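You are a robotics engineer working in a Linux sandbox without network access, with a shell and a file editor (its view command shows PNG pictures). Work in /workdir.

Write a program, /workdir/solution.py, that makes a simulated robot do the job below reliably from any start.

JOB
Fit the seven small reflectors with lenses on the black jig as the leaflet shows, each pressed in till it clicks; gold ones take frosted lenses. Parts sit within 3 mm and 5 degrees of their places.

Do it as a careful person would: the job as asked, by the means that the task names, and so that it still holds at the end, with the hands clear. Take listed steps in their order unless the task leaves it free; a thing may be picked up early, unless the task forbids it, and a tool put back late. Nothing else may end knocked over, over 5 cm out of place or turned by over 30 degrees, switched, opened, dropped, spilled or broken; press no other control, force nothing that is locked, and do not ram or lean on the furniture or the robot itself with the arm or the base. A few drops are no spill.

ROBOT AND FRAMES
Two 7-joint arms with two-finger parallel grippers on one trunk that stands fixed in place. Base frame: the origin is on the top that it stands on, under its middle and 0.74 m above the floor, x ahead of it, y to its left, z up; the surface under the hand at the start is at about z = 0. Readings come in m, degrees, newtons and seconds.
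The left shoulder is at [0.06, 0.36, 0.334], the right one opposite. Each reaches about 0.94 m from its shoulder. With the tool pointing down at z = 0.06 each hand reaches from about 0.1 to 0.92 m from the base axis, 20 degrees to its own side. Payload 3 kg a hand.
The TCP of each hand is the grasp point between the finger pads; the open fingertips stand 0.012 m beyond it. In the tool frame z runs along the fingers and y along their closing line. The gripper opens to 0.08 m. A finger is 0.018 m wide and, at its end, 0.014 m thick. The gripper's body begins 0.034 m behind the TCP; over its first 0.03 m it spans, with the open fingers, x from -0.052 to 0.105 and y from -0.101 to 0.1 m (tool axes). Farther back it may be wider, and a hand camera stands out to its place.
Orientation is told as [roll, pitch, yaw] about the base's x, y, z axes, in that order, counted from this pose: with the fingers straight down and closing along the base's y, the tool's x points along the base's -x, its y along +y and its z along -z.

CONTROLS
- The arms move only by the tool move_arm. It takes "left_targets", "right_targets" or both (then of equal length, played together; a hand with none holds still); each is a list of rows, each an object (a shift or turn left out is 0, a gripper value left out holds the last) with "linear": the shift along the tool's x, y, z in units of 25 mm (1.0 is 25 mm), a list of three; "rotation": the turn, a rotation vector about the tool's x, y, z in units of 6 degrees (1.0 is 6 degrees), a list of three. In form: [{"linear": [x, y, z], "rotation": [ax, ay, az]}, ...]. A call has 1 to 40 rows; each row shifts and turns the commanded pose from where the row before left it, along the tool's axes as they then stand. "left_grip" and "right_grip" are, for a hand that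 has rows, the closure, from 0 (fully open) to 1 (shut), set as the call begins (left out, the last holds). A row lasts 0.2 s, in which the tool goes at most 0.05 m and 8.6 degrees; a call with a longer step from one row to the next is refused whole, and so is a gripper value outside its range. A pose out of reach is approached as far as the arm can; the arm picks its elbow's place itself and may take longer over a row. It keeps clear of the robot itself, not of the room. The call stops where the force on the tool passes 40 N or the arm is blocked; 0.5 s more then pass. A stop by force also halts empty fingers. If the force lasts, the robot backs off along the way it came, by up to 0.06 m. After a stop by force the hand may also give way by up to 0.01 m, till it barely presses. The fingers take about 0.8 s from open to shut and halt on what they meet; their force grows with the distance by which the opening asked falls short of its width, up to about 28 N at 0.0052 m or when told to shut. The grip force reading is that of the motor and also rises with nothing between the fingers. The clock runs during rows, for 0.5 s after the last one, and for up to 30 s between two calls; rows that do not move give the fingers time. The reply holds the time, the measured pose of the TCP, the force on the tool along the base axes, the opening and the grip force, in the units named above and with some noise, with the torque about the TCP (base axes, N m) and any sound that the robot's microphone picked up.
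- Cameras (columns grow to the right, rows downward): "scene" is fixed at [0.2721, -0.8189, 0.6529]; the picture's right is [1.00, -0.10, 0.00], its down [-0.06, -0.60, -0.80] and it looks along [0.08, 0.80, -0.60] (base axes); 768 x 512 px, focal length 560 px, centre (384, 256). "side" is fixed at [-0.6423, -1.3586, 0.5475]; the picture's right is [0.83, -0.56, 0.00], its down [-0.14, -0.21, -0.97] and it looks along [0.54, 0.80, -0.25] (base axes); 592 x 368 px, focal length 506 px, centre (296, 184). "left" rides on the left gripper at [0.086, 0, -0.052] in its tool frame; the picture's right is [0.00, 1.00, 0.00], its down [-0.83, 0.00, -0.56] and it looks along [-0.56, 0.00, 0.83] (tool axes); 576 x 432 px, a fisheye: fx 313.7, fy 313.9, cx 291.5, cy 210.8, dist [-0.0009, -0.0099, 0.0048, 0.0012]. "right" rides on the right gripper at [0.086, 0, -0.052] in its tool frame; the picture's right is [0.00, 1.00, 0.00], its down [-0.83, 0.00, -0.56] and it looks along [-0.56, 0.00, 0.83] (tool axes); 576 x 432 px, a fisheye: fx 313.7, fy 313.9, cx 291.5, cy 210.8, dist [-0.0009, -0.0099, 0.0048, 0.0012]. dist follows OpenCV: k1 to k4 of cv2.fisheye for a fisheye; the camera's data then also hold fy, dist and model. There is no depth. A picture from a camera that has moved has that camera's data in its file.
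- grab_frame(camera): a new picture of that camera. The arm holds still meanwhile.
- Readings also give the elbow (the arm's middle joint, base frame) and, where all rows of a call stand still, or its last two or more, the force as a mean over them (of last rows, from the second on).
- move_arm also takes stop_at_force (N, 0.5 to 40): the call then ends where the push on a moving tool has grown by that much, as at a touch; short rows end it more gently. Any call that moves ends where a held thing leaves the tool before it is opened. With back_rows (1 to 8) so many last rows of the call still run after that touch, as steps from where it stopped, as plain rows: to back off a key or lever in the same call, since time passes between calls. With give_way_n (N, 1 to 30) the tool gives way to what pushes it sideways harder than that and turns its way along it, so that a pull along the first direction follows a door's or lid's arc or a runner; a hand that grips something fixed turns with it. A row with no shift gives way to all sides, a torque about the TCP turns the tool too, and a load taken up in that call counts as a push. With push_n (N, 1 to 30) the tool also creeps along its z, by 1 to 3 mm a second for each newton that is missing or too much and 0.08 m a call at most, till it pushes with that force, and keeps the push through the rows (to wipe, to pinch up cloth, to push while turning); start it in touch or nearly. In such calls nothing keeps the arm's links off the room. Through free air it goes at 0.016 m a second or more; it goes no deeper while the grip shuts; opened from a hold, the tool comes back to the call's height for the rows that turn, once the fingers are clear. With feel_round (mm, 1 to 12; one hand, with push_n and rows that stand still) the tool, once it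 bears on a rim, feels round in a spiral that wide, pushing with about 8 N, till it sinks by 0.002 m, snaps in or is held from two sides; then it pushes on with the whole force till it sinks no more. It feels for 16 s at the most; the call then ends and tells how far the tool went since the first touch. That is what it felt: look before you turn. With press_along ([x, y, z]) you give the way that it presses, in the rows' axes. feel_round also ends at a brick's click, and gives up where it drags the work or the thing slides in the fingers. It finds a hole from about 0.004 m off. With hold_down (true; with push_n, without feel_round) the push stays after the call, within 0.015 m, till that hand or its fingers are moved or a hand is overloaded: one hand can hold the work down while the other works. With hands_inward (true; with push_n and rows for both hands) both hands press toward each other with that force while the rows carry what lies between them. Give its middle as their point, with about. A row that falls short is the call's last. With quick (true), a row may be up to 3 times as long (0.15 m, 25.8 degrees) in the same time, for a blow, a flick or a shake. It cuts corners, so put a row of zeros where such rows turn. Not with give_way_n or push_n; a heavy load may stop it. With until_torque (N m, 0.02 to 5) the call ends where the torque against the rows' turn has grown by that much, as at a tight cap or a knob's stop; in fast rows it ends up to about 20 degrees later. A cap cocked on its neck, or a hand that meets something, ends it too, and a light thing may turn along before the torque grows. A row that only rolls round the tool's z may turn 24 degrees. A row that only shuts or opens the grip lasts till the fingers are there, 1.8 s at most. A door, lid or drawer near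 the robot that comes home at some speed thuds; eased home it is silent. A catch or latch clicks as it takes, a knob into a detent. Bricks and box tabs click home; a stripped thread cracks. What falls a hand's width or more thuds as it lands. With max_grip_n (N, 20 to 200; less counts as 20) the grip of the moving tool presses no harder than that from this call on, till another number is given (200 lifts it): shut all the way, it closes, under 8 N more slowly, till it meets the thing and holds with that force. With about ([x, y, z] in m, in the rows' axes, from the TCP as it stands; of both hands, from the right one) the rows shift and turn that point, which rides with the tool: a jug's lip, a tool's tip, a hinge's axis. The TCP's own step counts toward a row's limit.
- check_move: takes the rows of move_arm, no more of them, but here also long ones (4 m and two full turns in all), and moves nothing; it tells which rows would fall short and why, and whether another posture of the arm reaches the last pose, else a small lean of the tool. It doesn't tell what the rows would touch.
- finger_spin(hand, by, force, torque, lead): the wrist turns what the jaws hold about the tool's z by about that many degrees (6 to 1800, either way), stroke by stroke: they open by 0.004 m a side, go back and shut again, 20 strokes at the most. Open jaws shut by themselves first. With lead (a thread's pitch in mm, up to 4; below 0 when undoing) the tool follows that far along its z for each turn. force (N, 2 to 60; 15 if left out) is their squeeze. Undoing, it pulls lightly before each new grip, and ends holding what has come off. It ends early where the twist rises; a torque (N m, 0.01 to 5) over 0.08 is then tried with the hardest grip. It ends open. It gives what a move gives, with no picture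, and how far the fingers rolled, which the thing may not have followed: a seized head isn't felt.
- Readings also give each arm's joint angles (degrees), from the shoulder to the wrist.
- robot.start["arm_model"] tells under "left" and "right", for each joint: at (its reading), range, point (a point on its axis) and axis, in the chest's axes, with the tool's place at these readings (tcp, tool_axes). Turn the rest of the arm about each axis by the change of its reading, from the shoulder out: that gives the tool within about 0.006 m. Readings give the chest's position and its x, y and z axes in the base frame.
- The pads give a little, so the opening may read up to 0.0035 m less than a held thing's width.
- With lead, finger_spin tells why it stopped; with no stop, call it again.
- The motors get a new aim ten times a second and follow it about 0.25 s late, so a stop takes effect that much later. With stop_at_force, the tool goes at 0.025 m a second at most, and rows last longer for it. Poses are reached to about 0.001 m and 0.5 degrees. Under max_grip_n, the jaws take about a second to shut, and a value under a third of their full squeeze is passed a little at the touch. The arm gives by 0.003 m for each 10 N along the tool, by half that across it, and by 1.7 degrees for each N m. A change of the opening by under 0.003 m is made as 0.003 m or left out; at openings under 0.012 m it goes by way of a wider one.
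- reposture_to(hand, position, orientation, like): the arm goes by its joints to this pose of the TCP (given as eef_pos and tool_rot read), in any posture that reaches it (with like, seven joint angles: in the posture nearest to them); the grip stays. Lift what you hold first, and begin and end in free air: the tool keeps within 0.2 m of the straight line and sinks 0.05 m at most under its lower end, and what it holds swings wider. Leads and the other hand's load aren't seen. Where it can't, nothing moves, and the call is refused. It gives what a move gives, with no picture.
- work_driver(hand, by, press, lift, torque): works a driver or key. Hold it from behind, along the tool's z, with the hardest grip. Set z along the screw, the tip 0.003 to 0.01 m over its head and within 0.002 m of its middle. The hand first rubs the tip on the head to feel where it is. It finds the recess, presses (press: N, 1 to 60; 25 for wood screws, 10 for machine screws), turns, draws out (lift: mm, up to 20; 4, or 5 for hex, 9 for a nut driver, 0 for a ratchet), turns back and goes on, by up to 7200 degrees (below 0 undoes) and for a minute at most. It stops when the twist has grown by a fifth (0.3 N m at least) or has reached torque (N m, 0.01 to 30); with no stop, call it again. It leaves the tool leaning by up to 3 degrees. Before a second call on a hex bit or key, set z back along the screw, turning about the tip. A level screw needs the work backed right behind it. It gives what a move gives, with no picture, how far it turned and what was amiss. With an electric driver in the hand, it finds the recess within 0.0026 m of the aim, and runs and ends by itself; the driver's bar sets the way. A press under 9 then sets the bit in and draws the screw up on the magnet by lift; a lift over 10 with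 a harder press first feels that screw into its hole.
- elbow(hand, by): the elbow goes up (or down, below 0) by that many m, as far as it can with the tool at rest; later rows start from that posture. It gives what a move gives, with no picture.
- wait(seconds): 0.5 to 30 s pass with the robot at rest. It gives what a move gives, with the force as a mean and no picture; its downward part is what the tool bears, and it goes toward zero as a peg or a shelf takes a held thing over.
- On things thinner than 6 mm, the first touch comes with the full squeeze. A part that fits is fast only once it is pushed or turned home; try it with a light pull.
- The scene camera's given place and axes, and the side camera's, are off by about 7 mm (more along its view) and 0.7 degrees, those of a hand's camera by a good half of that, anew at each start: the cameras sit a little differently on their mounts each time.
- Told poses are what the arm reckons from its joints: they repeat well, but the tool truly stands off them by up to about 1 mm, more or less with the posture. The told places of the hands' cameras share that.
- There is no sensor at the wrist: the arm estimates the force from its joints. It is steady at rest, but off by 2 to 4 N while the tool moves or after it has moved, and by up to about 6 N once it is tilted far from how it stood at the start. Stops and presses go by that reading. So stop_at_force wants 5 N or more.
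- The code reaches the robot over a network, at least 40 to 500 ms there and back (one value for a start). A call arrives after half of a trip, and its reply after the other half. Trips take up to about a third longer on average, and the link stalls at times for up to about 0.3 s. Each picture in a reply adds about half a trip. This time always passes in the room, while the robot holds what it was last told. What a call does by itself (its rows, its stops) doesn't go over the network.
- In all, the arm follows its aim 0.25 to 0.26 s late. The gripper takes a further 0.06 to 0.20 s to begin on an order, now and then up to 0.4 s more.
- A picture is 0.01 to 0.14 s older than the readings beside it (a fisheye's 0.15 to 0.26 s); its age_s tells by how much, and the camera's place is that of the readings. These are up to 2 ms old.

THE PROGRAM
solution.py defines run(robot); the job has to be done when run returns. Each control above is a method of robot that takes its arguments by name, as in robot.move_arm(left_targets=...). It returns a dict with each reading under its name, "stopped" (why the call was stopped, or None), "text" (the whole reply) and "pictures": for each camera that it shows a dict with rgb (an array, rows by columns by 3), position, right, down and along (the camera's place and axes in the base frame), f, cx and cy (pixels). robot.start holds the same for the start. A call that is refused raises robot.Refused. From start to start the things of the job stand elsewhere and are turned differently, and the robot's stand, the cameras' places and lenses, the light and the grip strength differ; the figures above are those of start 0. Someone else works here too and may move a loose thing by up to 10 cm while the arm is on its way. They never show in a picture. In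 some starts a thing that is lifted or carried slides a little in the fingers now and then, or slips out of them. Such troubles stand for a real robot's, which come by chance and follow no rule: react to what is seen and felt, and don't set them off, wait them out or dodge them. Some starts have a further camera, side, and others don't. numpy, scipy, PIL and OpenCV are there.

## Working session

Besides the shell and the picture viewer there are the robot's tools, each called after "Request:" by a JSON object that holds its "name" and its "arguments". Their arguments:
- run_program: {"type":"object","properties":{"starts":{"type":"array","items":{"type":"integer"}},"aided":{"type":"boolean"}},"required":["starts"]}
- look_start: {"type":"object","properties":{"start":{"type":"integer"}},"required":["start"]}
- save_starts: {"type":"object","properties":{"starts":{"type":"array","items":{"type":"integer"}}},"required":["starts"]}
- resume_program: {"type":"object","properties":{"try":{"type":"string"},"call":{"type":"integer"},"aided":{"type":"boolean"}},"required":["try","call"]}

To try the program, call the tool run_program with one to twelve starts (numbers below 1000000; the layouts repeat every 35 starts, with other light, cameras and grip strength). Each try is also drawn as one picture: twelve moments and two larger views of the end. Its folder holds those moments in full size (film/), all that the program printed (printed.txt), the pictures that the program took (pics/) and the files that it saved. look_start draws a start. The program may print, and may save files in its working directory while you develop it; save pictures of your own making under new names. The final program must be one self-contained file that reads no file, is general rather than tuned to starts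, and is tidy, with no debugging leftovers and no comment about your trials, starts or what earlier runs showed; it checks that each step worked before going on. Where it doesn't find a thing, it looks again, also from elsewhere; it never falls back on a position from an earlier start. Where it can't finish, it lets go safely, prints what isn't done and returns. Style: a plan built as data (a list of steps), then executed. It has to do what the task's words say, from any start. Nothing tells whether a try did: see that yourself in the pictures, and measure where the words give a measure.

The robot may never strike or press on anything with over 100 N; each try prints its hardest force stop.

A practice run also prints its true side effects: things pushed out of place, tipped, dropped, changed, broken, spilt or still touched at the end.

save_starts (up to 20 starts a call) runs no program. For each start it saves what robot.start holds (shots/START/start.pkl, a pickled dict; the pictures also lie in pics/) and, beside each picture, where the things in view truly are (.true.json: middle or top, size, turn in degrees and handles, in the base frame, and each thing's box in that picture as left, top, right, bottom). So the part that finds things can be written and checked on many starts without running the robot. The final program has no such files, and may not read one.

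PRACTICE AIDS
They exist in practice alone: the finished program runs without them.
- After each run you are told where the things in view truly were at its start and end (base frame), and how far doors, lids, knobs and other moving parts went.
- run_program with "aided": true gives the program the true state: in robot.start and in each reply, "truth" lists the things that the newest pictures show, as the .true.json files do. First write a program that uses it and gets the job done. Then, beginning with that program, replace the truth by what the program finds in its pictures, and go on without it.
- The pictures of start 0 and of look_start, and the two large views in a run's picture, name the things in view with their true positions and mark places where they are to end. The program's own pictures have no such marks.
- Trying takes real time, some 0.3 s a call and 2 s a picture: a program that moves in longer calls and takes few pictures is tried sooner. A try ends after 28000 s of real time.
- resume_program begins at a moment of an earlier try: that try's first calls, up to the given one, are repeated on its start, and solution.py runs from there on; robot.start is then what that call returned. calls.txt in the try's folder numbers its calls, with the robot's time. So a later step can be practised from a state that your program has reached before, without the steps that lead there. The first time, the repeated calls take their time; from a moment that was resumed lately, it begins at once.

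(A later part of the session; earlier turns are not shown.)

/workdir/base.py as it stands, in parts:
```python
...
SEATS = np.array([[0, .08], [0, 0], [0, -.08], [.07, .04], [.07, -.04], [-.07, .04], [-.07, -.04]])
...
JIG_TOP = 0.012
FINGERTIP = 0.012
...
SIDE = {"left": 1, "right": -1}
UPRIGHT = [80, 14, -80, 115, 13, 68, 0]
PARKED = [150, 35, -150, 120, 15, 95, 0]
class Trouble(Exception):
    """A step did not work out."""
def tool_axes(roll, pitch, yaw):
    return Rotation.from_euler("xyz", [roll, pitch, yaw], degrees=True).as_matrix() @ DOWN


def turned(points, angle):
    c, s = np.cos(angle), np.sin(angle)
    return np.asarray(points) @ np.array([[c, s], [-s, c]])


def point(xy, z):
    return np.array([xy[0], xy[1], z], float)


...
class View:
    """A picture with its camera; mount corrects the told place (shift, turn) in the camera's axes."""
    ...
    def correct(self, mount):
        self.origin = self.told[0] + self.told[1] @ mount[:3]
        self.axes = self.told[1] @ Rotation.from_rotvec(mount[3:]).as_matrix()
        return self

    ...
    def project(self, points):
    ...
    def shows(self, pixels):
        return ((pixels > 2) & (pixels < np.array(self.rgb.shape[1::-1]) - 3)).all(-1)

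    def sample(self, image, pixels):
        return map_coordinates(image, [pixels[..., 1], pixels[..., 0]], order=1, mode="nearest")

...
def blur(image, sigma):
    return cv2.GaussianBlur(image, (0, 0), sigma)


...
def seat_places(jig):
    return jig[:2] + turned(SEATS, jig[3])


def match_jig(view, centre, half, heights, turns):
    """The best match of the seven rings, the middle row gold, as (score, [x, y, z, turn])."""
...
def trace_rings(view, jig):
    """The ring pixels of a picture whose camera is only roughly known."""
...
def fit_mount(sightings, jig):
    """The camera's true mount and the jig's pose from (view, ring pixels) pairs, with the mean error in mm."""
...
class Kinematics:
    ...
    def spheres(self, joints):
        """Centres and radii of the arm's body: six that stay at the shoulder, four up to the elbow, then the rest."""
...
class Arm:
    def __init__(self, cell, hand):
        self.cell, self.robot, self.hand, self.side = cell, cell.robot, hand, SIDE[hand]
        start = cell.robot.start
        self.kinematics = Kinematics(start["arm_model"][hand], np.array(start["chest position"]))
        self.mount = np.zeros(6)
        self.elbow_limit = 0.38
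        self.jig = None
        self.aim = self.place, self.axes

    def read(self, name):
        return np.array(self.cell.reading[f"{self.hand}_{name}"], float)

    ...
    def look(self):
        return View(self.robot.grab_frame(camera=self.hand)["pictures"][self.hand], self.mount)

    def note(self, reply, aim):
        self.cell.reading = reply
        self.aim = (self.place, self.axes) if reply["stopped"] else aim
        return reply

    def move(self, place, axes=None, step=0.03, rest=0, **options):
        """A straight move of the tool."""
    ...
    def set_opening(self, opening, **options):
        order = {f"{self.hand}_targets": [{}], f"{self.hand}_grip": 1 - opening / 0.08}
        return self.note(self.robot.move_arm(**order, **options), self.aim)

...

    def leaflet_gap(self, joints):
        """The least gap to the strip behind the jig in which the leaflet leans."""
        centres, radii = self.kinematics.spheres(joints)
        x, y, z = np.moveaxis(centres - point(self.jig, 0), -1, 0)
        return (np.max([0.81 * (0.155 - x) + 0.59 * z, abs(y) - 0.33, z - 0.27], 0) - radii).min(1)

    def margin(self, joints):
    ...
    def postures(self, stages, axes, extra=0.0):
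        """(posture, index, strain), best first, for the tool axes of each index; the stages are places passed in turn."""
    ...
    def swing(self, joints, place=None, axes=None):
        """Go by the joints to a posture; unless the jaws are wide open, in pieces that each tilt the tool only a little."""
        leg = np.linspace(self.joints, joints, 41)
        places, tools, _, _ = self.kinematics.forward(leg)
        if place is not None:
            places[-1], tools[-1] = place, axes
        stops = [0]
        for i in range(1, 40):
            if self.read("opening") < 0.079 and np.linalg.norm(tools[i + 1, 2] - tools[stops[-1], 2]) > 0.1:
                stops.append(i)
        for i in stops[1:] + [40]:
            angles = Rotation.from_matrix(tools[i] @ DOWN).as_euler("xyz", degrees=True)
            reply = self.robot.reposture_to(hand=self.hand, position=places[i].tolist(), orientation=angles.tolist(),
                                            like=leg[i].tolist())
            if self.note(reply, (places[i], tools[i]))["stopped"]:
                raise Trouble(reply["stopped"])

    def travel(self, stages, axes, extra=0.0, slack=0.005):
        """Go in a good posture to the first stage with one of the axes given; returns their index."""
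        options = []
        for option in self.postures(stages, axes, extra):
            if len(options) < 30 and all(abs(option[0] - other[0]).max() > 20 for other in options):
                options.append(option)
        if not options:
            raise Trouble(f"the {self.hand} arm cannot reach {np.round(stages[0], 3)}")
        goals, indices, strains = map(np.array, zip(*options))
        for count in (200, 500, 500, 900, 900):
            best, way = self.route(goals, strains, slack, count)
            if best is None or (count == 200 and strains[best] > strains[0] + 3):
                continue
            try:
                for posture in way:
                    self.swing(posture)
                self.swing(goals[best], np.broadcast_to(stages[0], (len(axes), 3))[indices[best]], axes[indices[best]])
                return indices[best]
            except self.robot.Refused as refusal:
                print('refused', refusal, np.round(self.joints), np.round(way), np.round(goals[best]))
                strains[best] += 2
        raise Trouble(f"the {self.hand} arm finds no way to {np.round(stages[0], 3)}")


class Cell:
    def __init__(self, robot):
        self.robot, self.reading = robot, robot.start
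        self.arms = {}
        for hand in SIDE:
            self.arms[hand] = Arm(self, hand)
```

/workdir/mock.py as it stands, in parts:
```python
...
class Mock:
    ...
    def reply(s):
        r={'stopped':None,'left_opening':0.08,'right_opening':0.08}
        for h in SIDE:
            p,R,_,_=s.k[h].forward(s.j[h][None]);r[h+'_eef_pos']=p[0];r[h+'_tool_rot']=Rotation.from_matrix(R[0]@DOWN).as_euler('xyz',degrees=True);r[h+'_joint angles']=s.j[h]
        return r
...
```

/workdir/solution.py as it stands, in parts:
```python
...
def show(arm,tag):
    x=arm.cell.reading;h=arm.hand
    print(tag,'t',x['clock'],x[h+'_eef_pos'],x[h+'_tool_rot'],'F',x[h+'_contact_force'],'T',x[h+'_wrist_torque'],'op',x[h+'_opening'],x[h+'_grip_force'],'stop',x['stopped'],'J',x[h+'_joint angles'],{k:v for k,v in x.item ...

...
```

```bash
cd /workdir && python3 - <<'E'
s=open('base.py').read()
s=s.replace('''    def leaflet_gap(self, joints):
        """The least gap to the strip behind the jig in which the leaflet leans."""
        centres, radii = self.kinematics.spheres(joints)
        x, y, z = np.moveaxis(centres - point(self.jig, 0), -1, 0)
        return (np.max([0.81 * (0.155 - x) + 0.59 * z, abs(y) - 0.33, z - 0.27], 0) - radii).min(1)
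''','''    def room_gap(self, joints):
        """The least gap to the strip behind the jig in which the leaflet leans, and to the wall beyond it."""
        centres, radii = self.kinematics.spheres(joints)
        x, y, z = np.moveaxis(centres - point(self.jig, 0), -1, 0)
        leaflet = np.max([0.81 * (0.155 - x) + 0.59 * z, abs(y) - 0.33, z - 0.27], 0)
        return (np.minimum(leaflet, 0.37 - x) - radii).min(1)
''').replace('leaflet_gap','room_gap')
s=s.replace('''            if self.note(reply, (places[i], tools[i]))["stopped"]:
                raise Trouble(reply["stopped"])
''','''            if self.note(reply, (places[i], tools[i]))["stopped"]:
                raise Trouble(reply["stopped"])
            if abs(self.joints - leg[i]).max() > 15:
                return False
        return True
''')
s=s.replace('''                for posture in way:
                    self.swing(posture)
                self.swing(goals[best], np.broadcast_to(stages[0], (len(axes), 3))[indices[best]], axes[indices[best]])
                return indices[best]
''','''                index = indices[best]
                if all(map(self.swing, way)):
                    self.swing(goals[best], np.broadcast_to(stages[0], (len(axes), 3))[index], axes[index])
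                    if np.linalg.norm(self.axes - axes[index]) < 0.05:
                        return index
''')
s=s.replace('''        self.aim = (self.place, self.axes) if reply["stopped"] else aim
''','''        self.aim = (self.place, self.axes) if reply["stopped"] else aim
        self.heard += str(reply.get("heard") or "")
''').replace('''        self.jig = None
''','''        self.jig = None
        self.heard = ""
''')
s=s.replace('''            if abs(self.joints - leg[i]).max() > 15:
                return False
        return True
''','''            if abs(self.joints - leg[i]).max() > 15 and (i < 40 or place is None):
                return False
        return True
''').replace('''                index = indices[best]
                if all(map(self.swing, way)):
                    self.swing(goals[best], np.broadcast_to(stages[0], (len(axes), 3))[index], axes[index])
                    if np.linalg.norm(self.axes - axes[index]) < 0.05:
                        return index
''','''                index = indices[best]
                place = np.broadcast_to(stages[0], (len(axes), 3))[index]
                if all(map(self.swing, way)) and self.swing(goals[best], place, axes[index]):
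                    return index
''')
s=s[:s.index('class Cell:')].rstrip()+'\n'
open('base.py','w').write(s)
E
cat > job.py <<'E'


# ---------------------------------------------------------------- the job

LEANS = (0, 10, 20, 30, 35, 40, 45)
HAND_BODY = np.array([[x, y, z] for y in np.linspace(-0.1, 0.1, 21)
                      for x, z in [(-0.052, -0.048)] + [(x, -0.034) for x in (-0.052, -0.04, -0.03, -0.015, 0)]])


def orientations(leans, yaws):
    """Rows of (lean, yaw) and their tool axes: the tool leans about the closing line of the fingers."""
    angles = np.array([(lean, yaw) for lean in leans for yaw in yaws], float)
    return angles, np.array([tool_axes(0, *pair) for pair in angles])


def grip_rise(shape, lean):
    """The height of the TCP over the foot of a part that it holds."""
    lean = np.radians(lean)
    return np.multiply.outer(shape.tip_height + FINGERTIP * np.cos(lean) + 0.009 * np.sin(lean), [0, 0, 1])


def crowding(shape, places, axes, parts):
    """A cost for how near the hand comes to the ground and to these parts; infinite where it would touch."""
    fingers = [[x, side * (shape.opening / 2 + y), FINGERTIP]
               for x in (-0.009, 0, 0.009) for y in (0, 0.007, 0.014) for side in (-1, 1)]
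    points = places[:, None] + np.r_[HAND_BODY, fingers] @ axes.transpose(0, 2, 1)
    least = points[:, :len(HAND_BODY), 2].min(1) - JIG_TOP
    for part in parts:
        offsets = points - part.foot
        aside = np.linalg.norm(offsets[..., :2], axis=-1) - np.interp(offsets[..., 2], *part.shape.profile)
        least = np.minimum(least, np.maximum(aside, offsets[..., 2] - part.shape.profile[0][-1]).min(1))
    return np.where(least > 0.002, 4 * np.maximum(0, 1 - least / 0.008), np.inf)


class Cell:
    def __init__(self, robot):
        self.robot, self.reading = robot, robot.start
        self.arms = {hand: Arm(self, hand) for hand in SIDE}
        self.working = None
        self.parts = []

    # Getting ready

    def stand_back(self):
        """Both arms go up out of the scene camera's view, and it finds the jig."""
        for arm in self.arms.values():
            arm.move(point(arm.place, 0.36))
            arm.move(np.array([0.58, 0.34 * arm.side, 0.38]), tool_axes(0, 0, 0))
            if not (arm.swing(UPRIGHT) and arm.swing(PARKED)):
                raise Trouble(f"the {arm.hand} arm did not get out of the way")
        view = View(self.robot.grab_frame(camera="scene")["pictures"]["scene"])
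        _, jig = match_jig(view, (0.34, 0.06), (0.1, 0.2), [0.002, 0.012, 0.022], np.radians([-3, 0, 3]))
        for arm in self.arms.values():
            arm.jig = jig
        self.arms["left"].elbow_limit = max(0.38, jig[1] + 0.4)
        self.arms["right"].elbow_limit = 0.6

    def use(self, hand):
        """The arm asked for, once the other one is out of its way."""
        if self.working not in (None, self.arms[hand]):
            self.withdraw()
        self.working = self.arms[hand]
        return self.working

    def withdraw(self):
        arm = self.working
        arm.travel([point(arm.jig, 0.15) + [0.05, 0, 0]], orientations([10, 20], [-30, 0, 30])[1], slack=0.01)
        arm.travel([np.array([0.42, 0.32 * arm.side, 0.52])], orientations([0, 15], range(-60, 61, 30))[1], slack=0.02)
        self.working = None

    def look_from(self, arm, place, lean, yaw=0):
        arm.travel([place], orientations([lean], [yaw - 10, yaw, yaw + 10])[1], slack=0.01)
        return arm.look()

    def calibrate(self, hand):
        """Measure the hand camera's mount and the jig from several views of the empty rings."""
        arm = self.use(hand)
        wide = self.look_from(arm, np.array([0.42, arm.jig[1] + 0.25 * arm.side, 0.3]), 25)
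        _, jig = match_jig(wide, arm.jig[:2], 0.04, [0.002, 0.012, 0.022], np.radians([-3, 0, 3]))
        jig[2] = JIG_TOP
        sightings = []
        for offset, lean, yaw in (((0.03, 0, 0.13), 20, 0), ((0, 0, 0.12), 0, -75), ((0, 0, 0.12), 0, 75),
                                  ((0.02, 0, 0.06), 0, 0)):
            view = self.look_from(arm, point(jig, 0) + offset, lean, yaw)
            sightings.append((view, trace_rings(view, jig)))
        mount, jig, _ = fit_mount(sightings, jig)
        sightings.append((wide, trace_rings(wide.correct(mount), jig)))
        arm.mount, arm.jig, error = fit_mount(sightings, jig)
        if error > 0.5:
            raise Trouble(f"the {hand} camera does not make out the jig")
        arm.move(point(arm.place, 0.12))

    # Finding parts

    def seat(self, arm, number):
        return point(seat_places(arm.jig)[number], JIG_TOP)

    def loose(self, kind):
        return [part for part in self.parts if part.kind == kind and part.seat is None]

    def remember(self, found):
        for part in found:
            same = [other for other in self.parts if other.shape is part.shape and other.distance(part.foot) < 0.03]
            if all(other.seat is None for other in same):
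                self.parts = [other for other in self.parts if other not in same] + [part]

    def search(self, kind):
        """Look over the tray and then farther afield till all parts of this shape are accounted for."""
        shape = SHAPES[kind]
        arm = self.use(shape.hand)
        self.parts = [part for part in self.parts if part.shape is not shape or part.seat is not None]
        for x, aside, z in ((0.42, 0.3, 0.24), (0.42, 0.15, 0.2), (0.42, 0.0, 0.2), (0.48, 0.3, 0.2), (0.42, 0.4, 0.24)):
            view = self.look_from(arm, np.array([x, arm.jig[1] + aside * arm.side, z]), 25)
            self.remember(spot(view, shape, (0.33, arm.jig[1] + aside * arm.side), 0.2))
            if sum(part.shape is shape for part in self.parts) >= len(SEATS):
                break
        if not self.loose(kind):
            raise Trouble(f"no {kind} {shape.name} is to be seen")

    # Handling them

    def seat_poses(self, arm, shape, number, leans):
        """The ways of holding a part over its seat: (lean, yaw) rows, tool axes, TCP places, their crowding."""
        angles, axes = orientations(leans, np.degrees(arm.jig[3]) + np.array(shape.seat_yaws))
        places = self.seat(arm, number) + [0, 0, shape.seat_height] + grip_rise(shape, angles[:, 0])
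        others = [part for part in self.parts if part.distance(places[0]) > 0.03]
        return angles, axes, places, crowding(shape, places, axes, others)

    def grasp_poses(self, part):
        """The ways of taking a part: (lean, yaw) rows, tool axes, TCP places, their cost."""
        angles, axes = orientations(LEANS, range(-180, 180, 15))
        places = part.foot + grip_rise(part.shape, angles[:, 0])
        others = [other for other in self.parts if other.distance(part.foot) > 0.02]
        return angles, axes, places, crowding(part.shape, places, axes, others) + part.clutter(angles[:, 1])

    def approach(self, arm, part, number):
        """Go above a part, leaning so that both it and its seat can be reached; returns the grasp pose's index."""
        angles, axes, places, costs = self.seat_poses(arm, part.shape, number, LEANS)
        options = arm.postures([point(places.T, part.shape.hover), places], axes, costs)
        seat_costs = {angles[index, 0]: strain for _, index, strain in options[::-1]}
        angles, axes, places, costs = self.grasp_poses(part)
        costs = costs + [lean / 25 + seat_costs.get(lean, np.inf) for lean in angles[:, 0]]
        above = places + axes[:, :, 2] * (part.shape.hover - places[:, 2:]) / axes[:, 2:, 2]
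        return arm.travel([above, places], axes, costs)

    def take(self, arm, kind, number):
        """Pick up the loose part of this kind that is nearest to the seat; returns it and the tool's lean."""
        shape = SHAPES[kind]
        if not self.loose(kind):
            self.search(kind)
        part = min(self.loose(kind), key=lambda part: part.distance(self.seat(arm, number)))
        index = self.approach(arm, part, number)
        above = arm.aim[0]
        arm.set_opening(shape.opening)
        view = arm.look('hover')
        self.parts.remove(part)
        self.remember(spot(view, shape, part.foot[:2], 0.1))
        seen = measure(view, shape, part.foot)
        if seen is None or seen.kind != kind:
            raise Trouble(f"the {kind} {shape.name} is no longer where it was")
        self.remember([seen])
        angles, axes, places, costs = self.grasp_poses(seen)
        if seen.distance(part.foot) > 0.006 or np.isinf(costs[index]):
            raise Trouble(f"the {kind} {shape.name} has to be approached anew")
        arm.move(places[index] - axes[index, :, 2] * 0.02, step=0.01)
        arm.move(places[index], step=0.003, stop_at_force=8);show(arm,'down')
        if arm.place[2] > places[index, 2] + 0.003:
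            raise Trouble(f"the fingers met something beside the {shape.name}")
        self.parts.remove(seen)
        arm.set_opening(0, max_grip_n=shape.squeeze);show(arm,'shut')
        if abs(arm.read("opening") - shape.width) > 0.003:
            raise Trouble(f"the fingers missed the {shape.name}")
        arm.look('shut')
        arm.move(places[index] + [0, 0, 0.008], step=0.01)
        arm.move(above + point(seen.foot - part.foot, 0), step=0.015);show(arm,'up')
        arm.look('up')
        if not arm.holding:
            raise Trouble(f"the {shape.name} slipped out")
        return angles[index, 0]

    def put(self, arm, kind, number, lean):
        """Carry the held part to its seat and lower it till it bears."""
        shape, seat = SHAPES[kind], self.seat(arm, number)
        _, axes, places, costs = self.seat_poses(arm, shape, number, [lean])
        index = arm.travel([point(places.T, shape.hover), places], axes, costs);show(arm,'over')
        arm.look('over')
        if arm.holding:
            arm.move(places[index] + [0, 0, 0.014], step=0.01)
        if not arm.holding:
            raise Trouble(f"the {shape.name} slipped out")
        view = arm.look('low')
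        held = measure(view, shape, arm.place - grip_rise(shape, lean), held=True)
        if held is None:
            raise Trouble(f"the {shape.name} cannot be made out in the fingers")
        arm.move(arm.aim[0] + point(seat - held.foot, 0)+OFFSET(shape,number), step=0.01)
        arm.heard = ""
        drop = held.foot[2] - seat[2] - shape.seat_height
        arm.move(arm.aim[0] - [0, 0, drop + 0.006], step=0.002, stop_at_force=7);show(arm,'set')

    def press(self, arm):
        """Push harder step by step till the click is heard."""
        touching = arm.aim[0]
        for _ in range(8):
            if "snap" in arm.heard or arm.read("contact_force")[2] > 31:
                break
            arm.move(arm.aim[0] - [0, 0, 0.0015], rest=1);show(arm,'press')
        arm.look('pressed')
        arm.move(point(touching, arm.place[2]))

    def let_go(self, arm, shape):
        arm.set_opening(shape.opening)
        arm.move(point(arm.place, max(arm.place[2], shape.hover)), step=0.015)
        arm.set_opening(0.08)

    def fit(self, kind, number):
        """Bring a part of this kind to its seat, and see that it sits there."""
        shape = SHAPES[kind]
        arm = self.use(shape.hand)
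        for _ in range(4):
            try:
                self.put(arm, kind, number, self.take(arm, kind, number))
                if shape.clicks:
                    self.press(arm)
                self.let_go(arm, shape)
                seat = self.seat(arm, number)
                part = measure(arm.look('after'), shape, seat + [0, 0, shape.seat_height])
                if part is None or part.distance(seat) > 0.0025 or part.tilt > 4:
                    raise Trouble(f"the {shape.name} does not sit in its seat")
                if shape.clicks and "snap" not in arm.heard:
                    raise Trouble(f"the {shape.name} did not click")
                part.seat = number
                self.parts.append(part)
                return
            except Trouble as trouble:
                print('TROUBLE',kind,number,trouble);show(arm,'trouble');arm.look('trouble')
                last = trouble
                self.let_go(arm, shape)
                self.search(kind)
        raise last


GOLD_SEATS, WHITE_SEATS = (2, 1, 0), (4, 6, 3, 5)
PLAN = [("stand_back",), ("calibrate", "right"), ("calibrate", "left")]
PLAN += [("fit", "frosted", number) for number in GOLD_SEATS] + [("fit", "clear", number) for number in WHITE_SEATS]
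PLAN += [("fit", "gold", number) for number in GOLD_SEATS[::-1]] + [("fit", "silver", number) for number in WHITE_SEATS[::-1]]
PLAN += [("withdraw",)]


def run(robot):
    cell = Cell(robot)
    for action, *arguments in PLAN:
        try:
            getattr(cell, action)(*arguments)
        except Trouble as trouble:
            print('NOT DONE',action,arguments,trouble)
            if action!='fit': break
E
cat > parts0.py <<'E'


class Shape(NamedTuple):
    name: str
    hand: str
    circles: tuple
    profile: tuple
    tip_height: float
    width: float
    opening: float
    squeeze: float
    hover: float
    seat_height: float
    seat_yaws: range
    clicks: bool


LENS = Shape("lens", "left", ((0.027, 0.0078), (0.0258, 0.0015)), ((0, 0.008), (0.0275, 0.0275)),
             0.0013, 0.054, 0.068, 20, 0.058, 0.0, range(-180, 180, 90), False)
REFLECTOR = Shape("reflector", "right", ((0.0095, 0.0337), (0.0248, 0.001)), ((0, 0.012, 0.026, 0.034), (0.025, 0.021, 0.011, 0.01)),
                  0.0268, 0.02, 0.08, 200, 0.1, 0.0034, range(-180, 180, 15), True)
SHAPES = {"frosted": LENS, "clear": LENS, "gold": REFLECTOR, "silver": REFLECTOR}

class Part:
    def __init__(self, kind, foot, tilt, view):
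        self.kind, self.shape, self.foot, self.tilt, self.view = kind, SHAPES[kind], foot, tilt, view
        self.seat = None
    def distance(self, place):
        return np.linalg.norm(self.foot[:2] - place[:2])
    def clutter(self, yaws):
        if self.shape is not LENS: return np.zeros(len(yaws))
        shade=blur(np.log(self.view.rgb+20),1.0);g=np.sqrt(sum(d**2 for d in np.gradient(shade,axis=(0,1))).mean(2))
        pad=np.array([[x,s*y] for x in np.linspace(-.013,.013,12) for y in np.linspace(.034,.051,10) for s in (-1,1)])
        pts=np.array([np.c_[self.foot[:2]+turned(pad,np.radians(y)),np.full(len(pad),self.foot[2]+0.004)] for y in yaws])
        return 5*(self.view.sample(g,self.view.project(pts))>0.03).mean(1)
def truths(view,shape):
    out=[]
    for t in view.truth:
        if 'small' in t['name'] and shape.name in t['name']:
            out.append(Part(t['name'].split()[1],np.array(t['centre'])-[0,0,shape.profile[0][-1]/2],t['tilt'],view))
    return out
def spot(view,shape,centre,half):
    return [p for p in truths(view,shape) if abs(p.foot[:2]-centre).max()<half and view.shows(view.project(p.foot))]
def measure(view,shape,foot,held=False):
    c=[p for p in truths(view,shape) if np.linalg.norm(p.foot-foot)<0.02]
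    if c: print('measure',held,c[0].kind,c[0].foot,(c[0].foot-foot)*1000,c[0].tilt)
    return c[0] if c else None
E
cat > dbg.py <<'E'

import time,pickle
from typing import NamedTuple
np.set_printoptions(linewidth=200,suppress=True,precision=4)
def show(arm,tag):
    x=arm.cell.reading;h=arm.hand
    print(tag,'t',x['clock'],x[h+'_eef_pos'],x[h+'_tool_rot'],'F',x[h+'_contact_force'],'op',x[h+'_opening'],x[h+'_grip_force'],'STOP '+x['stopped'][28:70] if x['stopped'] else '',x.get('heard',''),'J',np.round(x[h+'_joint angles']).astype(int))
LOG=[]
def look(self,tag='view'):
    self.robot.wait(seconds=0.5) if tag=='view' else None
    r=self.robot.grab_frame(camera=self.hand)
    v=View(r['pictures'][self.hand],self.mount);v.truth=r.get('truth')
    LOG.append(dict(tag=tag,hand=self.hand,truth=v.truth,mount=self.mount,jig=self.jig,place=self.place,axes=self.axes,opening=self.read('opening'),clock=self.cell.reading['clock'],position=v.picture['position']))
    pickle.dump(LOG,open('log.pkl','wb'))
    return v
Arm.look=look
def OFFSET(shape,number):
    a=number*2.4
    return np.array([np.cos(a),np.sin(a),0])*[0,0.001,0.002,0.0015,0.0025,0.003,0][number]
E
sed -i 's/    return np.array(\[xy\[0\], xy\[1\], z\], float)/    return np.stack(np.broadcast_arrays(xy[0], xy[1], z), -1).astype(float)/' base.py
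cat base.py dbg.py parts0.py job.py > solution.py; python3 -c "import solution"
```

```text
(no output)
```

Request:
{"name": "run_program", "arguments": {"starts": [0], "aided": true}}

```text
start 0: the program ran to its end; ended at 471 s after 397 calls; force stops 0; side effects: none; picture: runs/019_start0/film.png
truly, at the start (base frame, m): small clear lens middle [0.241, 0.35, 0.008], turned -86.0 degrees; small clear lens middle [0.285, 0.284, 0.008], turned -86.0 degrees; small frosted lens middle [0.323, 0.355, 0.008], turned -86.0 degrees; small frosted lens middle [0.368, 0.289, 0.008], turned -86.0 degrees; small frosted lens middle [0.331, 0.219, 0.008], turned -86.0 degrees; small clear lens middle [0.204, 0.28, 0.008], turned -86.0 degrees; small clear lens middle [0.249, 0.212, 0.008], turned -86.0 degrees; small silver reflector middle [0.389, -0.269, 0.021], turned -99.0 degrees; small silver reflector middle [0.258, -0.318, 0.021], turned -99.0 degrees; small gold reflector middle [0.309, -0.257, 0.021], turned -99.0 degrees; small gold reflector middle [0.339, -0.331, 0.021], turned -99.0 degrees; small gold reflector middle [0.286, -0.389, 0.021], turned -99.0 degrees; small silver reflector middle [0.42, -0.342, 0.021], turned -99.0 degrees; small silver reflector middle [0.368, -0.402, 0.021], turned -99.0 degrees; lens fitting leaflet middle [0.612, -0.092, 0.133], turned -88.0 degrees; dark green tray middle [0.286, 0.284, 0.006], turned -86.0 degrees
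truly, at the end (base frame, m): small clear lens middle [0.286, 0.019, 0.016], turned 10.0 degrees; small clear lens middle [0.285, -0.06, 0.016], turned -72.0 degrees; small frosted lens middle [0.354, 0.06, 0.016], turned 154.0 degrees; small frosted lens middle [0.354, -0.02, 0.016], turned -175.0 degrees; small frosted lens middle [0.355, -0.101, 0.016], turned -118.0 degrees; small clear lens middle [0.426, 0.021, 0.016], turned 34.0 degrees; small clear lens middle [0.423, -0.06, 0.016], turned -34.0 degrees; small silver reflector middle [0.286, 0.019, 0.031], turned -72.0 degrees; small silver reflector middle [0.285, -0.06, 0.031], turned 35.0 degrees; small gold reflector middle [0.354, 0.06, 0.031], turned -129.0 degrees; small gold reflector middle [0.354, -0.02, 0.031], turned -70.0 degrees; small gold reflector middle [0.355, -0.101, 0.031], turned -85.0 degrees; small silver reflector middle [0.426, 0.021, 0.031], turned -70.0 degrees; small silver reflector middle [0.423, -0.06, 0.031], turned -24.0 degrees
, -1.2] op 0.08 0.0   J [ 53  15 -31 160   1  52 -11]
shut t 416.8 [0.2581, -0.3182, 0.0454] [-0.1, 45.0, 30.1] F [-0.3, 0.1, -1.2] op 0.02 28.0   J [ 53  15 -31 160   1  52 -11]
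up t 419.5 [0.3044, -0.2911, 0.1004] [-0.1, 45.0, 30.1] F [2.0, -0.3, -1.6] op 0.02 28.0   J [ 54   8 -33 152  -3  65  -8]
over t 422.6 [0.2852, -0.0602, 0.1004] [0.4, 44.9, 165.3] F [1.8, 0.7, -0.4] op 0.02 28.1   J [ 75   6  -9 156 -80  44 -27]
measure True silver [ 0.284 -0.06   0.03 ] [-0.7     0.1     0.3492] 0
set t 427.6 [0.2858, -0.0603, 0.0569] [0.4, 44.9, 165.2] F [0.4, -0.2, 1.9] op 0.0198 27.3 STOP d): the force on the tool changed by as mu  J [ 79  15 -13 153 -84  41 -19]
press t 428.6 [0.2858, -0.06, 0.0567] [0.3, 45.0, 165.1] F [0.5, -1.1, 8.1] op 0.0198 28.2   J [ 79  15 -13 152 -84  41 -19]
press t 429.7 [0.2858, -0.0598, 0.0565] [0.3, 45.0, 165.1] F [0.6, -2.1, 11.8] op 0.0198 28.0   J [ 79  15 -13 152 -84  41 -19]
press t 430.7 [0.2857, -0.0602, 0.0556] [0.0, 45.2, 164.8] F [0.7, -1.5, 15.5] op 0.0198 27.9  snap J [ 79  15 -13 152 -85  42 -18]
measure False silver [ 0.285 -0.06   0.014] [ 0.2079  0.2358 -1.4   ] 0
measure False silver [ 0.368 -0.402  0.004] [0. 0. 0.] 0
down t 443.1 [0.368, -0.4022, 0.046] [0.4, 30.0, 45.2] F [2.7, 2.0, 0.6] op 0.08 0.0   J [ 50  18 -46 156 -11  34 -31]
shut t 444.5 [0.368, -0.4021, 0.046] [0.4, 30.0, 45.2] F [2.7, 2.0, 0.8] op 0.0192 28.4   J [ 50  18 -45 156 -11  34 -31]
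up t 446.9 [0.39, -0.3802, 0.1001] [0.4, 30.0, 45.2] F [1.1, 0.4, -1.6] op 0.0192 27.9   J [ 55   7 -50 153 -18  48 -25]
over t 449.9 [0.4256, -0.0616, 0.1002] [0.0, 30.1, 119.9] F [-0.8, -0.8, 0.2] op 0.0192 28.6   J [ 70  18 -23 135 -33  42 -45]
measure True silver [ 0.425 -0.061  0.029] [-0.1    -0.4    -0.4077] 0
set t 455.4 [0.4225, -0.06, 0.0575] [0.0, 30.1, 119.9] F [1.2, 0.1, 0.5] op 0.0192 27.9 STOP ): the force on the tool changed by as muc  J [ 69  25 -22 134 -34  37 -42]
press t 456.4 [0.4227, -0.0595, 0.0573] [0.0, 30.1, 119.9] F [1.3, -0.5, 4.9] op 0.0192 27.8   J [ 69  25 -22 134 -33  37 -42]
press t 457.5 [0.4224, -0.0596, 0.0573] [-0.1, 30.1, 119.8] F [2.8, -0.6, 7.4] op 0.0192 28.2   J [ 69  25 -22 134 -34  37 -42]
press t 458.5 [0.4227, -0.0596, 0.0571] [0.0, 30.0, 119.9] F [1.0, -1.1, 10.4] op 0.0192 28.0   J [ 69  25 -22 134 -34  37 -42]
press t 459.5 [0.4231, -0.0598, 0.0558] [-0.1, 30.2, 119.7] F [3.7, -3.0, 13.7] op 0.0192 28.3  snap J [ 69  25 -22 134 -34  37 -42]
measure False silver [ 0.423 -0.06   0.014] [-1.7919  0.5175 -1.4   ] 0
```

```bash
cd /workdir && grep -E "^(set|measure|TROUBLE|NOT|refused)|snap" runs/019_start0/printed.txt | cut -c1-150
```

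```text
measure False frosted [0.331 0.219 0.004] [0. 0. 0.] 0
measure True frosted [ 0.355 -0.1    0.026] [ 1.2    -0.1    -0.0195] 0
set t 92.8 [0.3539, -0.101, 0.0278] [0.2, 10.1, -90.1] F [-0.5, 0.4, 0.8] op 0.0536 17.3 STOP : the force on the tool changed by as much  J [ 70  34 -
measure False frosted [ 0.355 -0.101  0.012] [ 1.0406 -1.0013  0.    ] 0
measure False frosted [0.368 0.289 0.004] [0. 0. 0.] 0
measure True frosted [ 0.355 -0.019  0.027] [0.8 1.4 0.8] 0
set t 114.4 [0.3535, -0.0209, 0.0249] [0.0, 0.1, -90.0] F [-0.1, 0.5, 0.0] op 0.054 18.6 STOP ): the force on the tool changed by as muc  J [ 62  26  
measure False frosted [ 0.354 -0.02   0.012] [-0.0055 -0.0013  0.    ] 0
measure False frosted [0.323 0.355 0.004] [0. 0. 0.] 0
measure True frosted [0.355 0.06  0.026] [ 1.      0.3    -0.1455] 0
set t 137.2 [0.3535, 0.0592, 0.0275] [0.1, 20.0, -89.8] F [-0.2, 0.6, 0.6] op 0.0536 16.7 STOP ): the force on the tool changed by as muc  J [ 51  23 
measure False frosted [0.354 0.06  0.012] [-0.0516 -0.0013  0.    ] 0
measure False clear [0.249 0.212 0.004] [0. 0. 0.] 0
measure True clear [ 0.425 -0.06   0.026] [0.8    0.2    0.1923] 0
set t 158.6 [0.4229, -0.0601, 0.0295] [0.0, 29.8, -0.2] F [0.9, 0.4, 1.2] op 0.0536 18.8 STOP ): the force on the tool changed by as muc  J [ 52  41  
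measure False clear [ 0.425 -0.06   0.012] [1.0176 0.0391 0.    ] 0
measure False clear [0.285 0.284 0.004] [0. 0. 0.] 0
measure True clear [ 0.285 -0.06   0.026] [ 1.1    -0.7     0.5923] 0
set t 180.5 [0.2838, -0.0606, 0.0276] [0.2, 30.1, -0.1] F [-0.2, 1.1, 0.1] op 0.0536 17.6 STOP ): the force on the tool changed by as muc  J [ 77  33 
measure False clear [ 0.285 -0.06   0.012] [ 1.0176 -0.0416  0.    ] 0
measure False clear [0.204 0.28  0.004] [0. 0. 0.] 0
measure True clear [0.425 0.019 0.027] [ 1.  -0.7  0.6] 0
set t 213.1 [0.4242, 0.0217, 0.0248] [-0.1, -0.1, -90.2] F [-0.6, 0.9, 1.1] op 0.0532 16.2 STOP ): the force on the tool changed by as muc  J [ 30  28
measure False clear [0.425 0.021 0.012] [0.9715 1.0391 0.    ] 0
measure False clear [0.241 0.35  0.004] [0. 0. 0.] 0
measure True clear [0.285 0.021 0.026] [1.  0.7 0.6] 0
set t 243.9 [0.2853, 0.0182, 0.0269] [0.0, -0.2, -90.2] F [-1.1, 1.6, 0.7] op 0.054 17.7 STOP : the force on the tool changed by as much  J [ 39  21  
measure False clear [0.285 0.019 0.012] [ 0.9714 -1.0416  0.    ] 0
measure False gold [ 0.309 -0.257  0.004] [0. 0. 0.] 0
measure True gold [0.355 0.06  0.03 ] [0.1    1.1    0.8545] 0
set t 278.7 [0.3543, 0.0598, 0.0561] [0.1, 19.9, -15.3] F [-0.1, 1.3, -1.2] op 0.0194 27.5 STOP d): the force on the tool changed by as mu  J [ 52  27
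press t 284.9 [0.3556, 0.0602, 0.0549] [0.1, 19.9, -15.2] F [-2.9, -2.0, 18.8] op 0.0194 27.6  snap J [ 52  27  -1 126  31  39  41]
measure False gold [0.354 0.06  0.014] [-1.0335  0.3769 -1.4   ] 0
measure False gold [ 0.339 -0.331  0.004] [0. 0. 0.] 0
measure True gold [ 0.355 -0.02   0.03 ] [-0.2     0.1     0.4923] 0
set t 308.9 [0.3544, -0.0202, 0.057] [-0.3, 30.0, -0.3] F [1.6, 0.1, 1.1] op 0.0192 27.6 STOP d): the force on the tool changed by as mu  J [ 58  26 -
press t 314.0 [0.3555, -0.0197, 0.0557] [0.1, 30.0, -0.1] F [-1.2, -2.3, 17.1] op 0.0192 28.2  snap J [ 58  26 -14 129  33  54  17]
measure False gold [ 0.354 -0.02   0.014] [-0.8725  0.3767 -1.4   ] 0
measure False gold [ 0.286 -0.389  0.004] [0. 0. 0.] 0
measure True gold [ 0.354 -0.1    0.03 ] [-0.4     0.2     0.5776] 0
set t 338.5 [0.3558, -0.1019, 0.0566] [0.1, 40.0, 15.1] F [0.0, 1.0, 2.2] op 0.0196 28.5 STOP d): the force on the tool changed by as mu  J [ 36  26  
press t 342.6 [0.3562, -0.101, 0.0553] [0.2, 40.1, 15.2] F [-5.0, 2.6, 18.1] op 0.0196 27.6  snap J [ 36  26  -1 129  15  64   9]
measure False gold [ 0.355 -0.101  0.014] [ 0.2885 -0.6235 -1.4   ] 0
measure False silver [ 0.389 -0.269  0.004] [0. 0. 0.] 0
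measure True silver [0.285 0.02  0.03 ] [-0.1     0.2     0.0545] 0
set t 365.6 [0.2869, 0.0187, 0.0562] [0.0, 20.0, 30.0] F [0.0, 1.5, 2.4] op 0.0196 28.2 STOP d): the force on the tool changed by as mu  J [ 65  22  -
press t 370.8 [0.287, 0.0197, 0.0549] [0.2, 20.0, 30.1] F [-3.1, -0.8, 16.8] op 0.0196 27.8  snap J [ 65  22  -7 134  18  43  12]
measure False silver [0.286 0.019 0.014] [ 1.0469 -0.7641 -1.4   ] 0
measure False silver [ 0.42  -0.342  0.004] [0. 0. 0.] 0
measure True silver [0.425 0.02  0.03 ] [0.     0.6    0.5805] 0
set t 396.1 [0.4261, 0.0205, 0.0553] [0.1, 9.9, -15.2] F [-1.2, -0.6, 3.4] op 0.0198 28.0 STOP d): the force on the tool changed by as mu  J [ 48  27 
press t 402.3 [0.4258, 0.02, 0.054] [0.2, 9.9, -15.2] F [-7.6, -5.5, 22.5] op 0.0198 28.1  snap J [ 48  27  -2 127  19  32  44]
measure False silver [0.426 0.021 0.014] [ 1.0471  1.5176 -1.4   ] 0
measure False silver [ 0.258 -0.318  0.004] [0. 0. 0.] 0
measure True silver [ 0.284 -0.06   0.03 ] [-0.7     0.1     0.3492] 0
set t 427.6 [0.2858, -0.0603, 0.0569] [0.4, 44.9, 165.2] F [0.4, -0.2, 1.9] op 0.0198 27.3 STOP d): the force on the tool changed by as mu  J [ 79  15
press t 430.7 [0.2857, -0.0602, 0.0556] [0.0, 45.2, 164.8] F [0.7, -1.5, 15.5] op 0.0198 27.9  snap J [ 79  15 -13 152 -85  42 -18]
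measure False silver [ 0.285 -0.06   0.014] [ 0.2079  0.2358 -1.4   ] 0
measure False silver [ 0.368 -0.402  0.004] [0. 0. 0.] 0
measure True silver [ 0.425 -0.061  0.029] [-0.1    -0.4    -0.4077] 0
set t 455.4 [0.4225, -0.06, 0.0575] [0.0, 30.1, 119.9] F [1.2, 0.1, 0.5] op 0.0192 27.9 STOP ): the force on the tool changed by as muc  J [ 69  25 -2
press t 459.5 [0.4231, -0.0598, 0.0558] [-0.1, 30.2, 119.7] F [3.7, -3.0, 13.7] op 0.0192 28.3  snap J [ 69  25 -22 134 -34  37 -42]
measure False silver [ 0.423 -0.06   0.014] [-1.7919  0.5175 -1.4   ] 0
```

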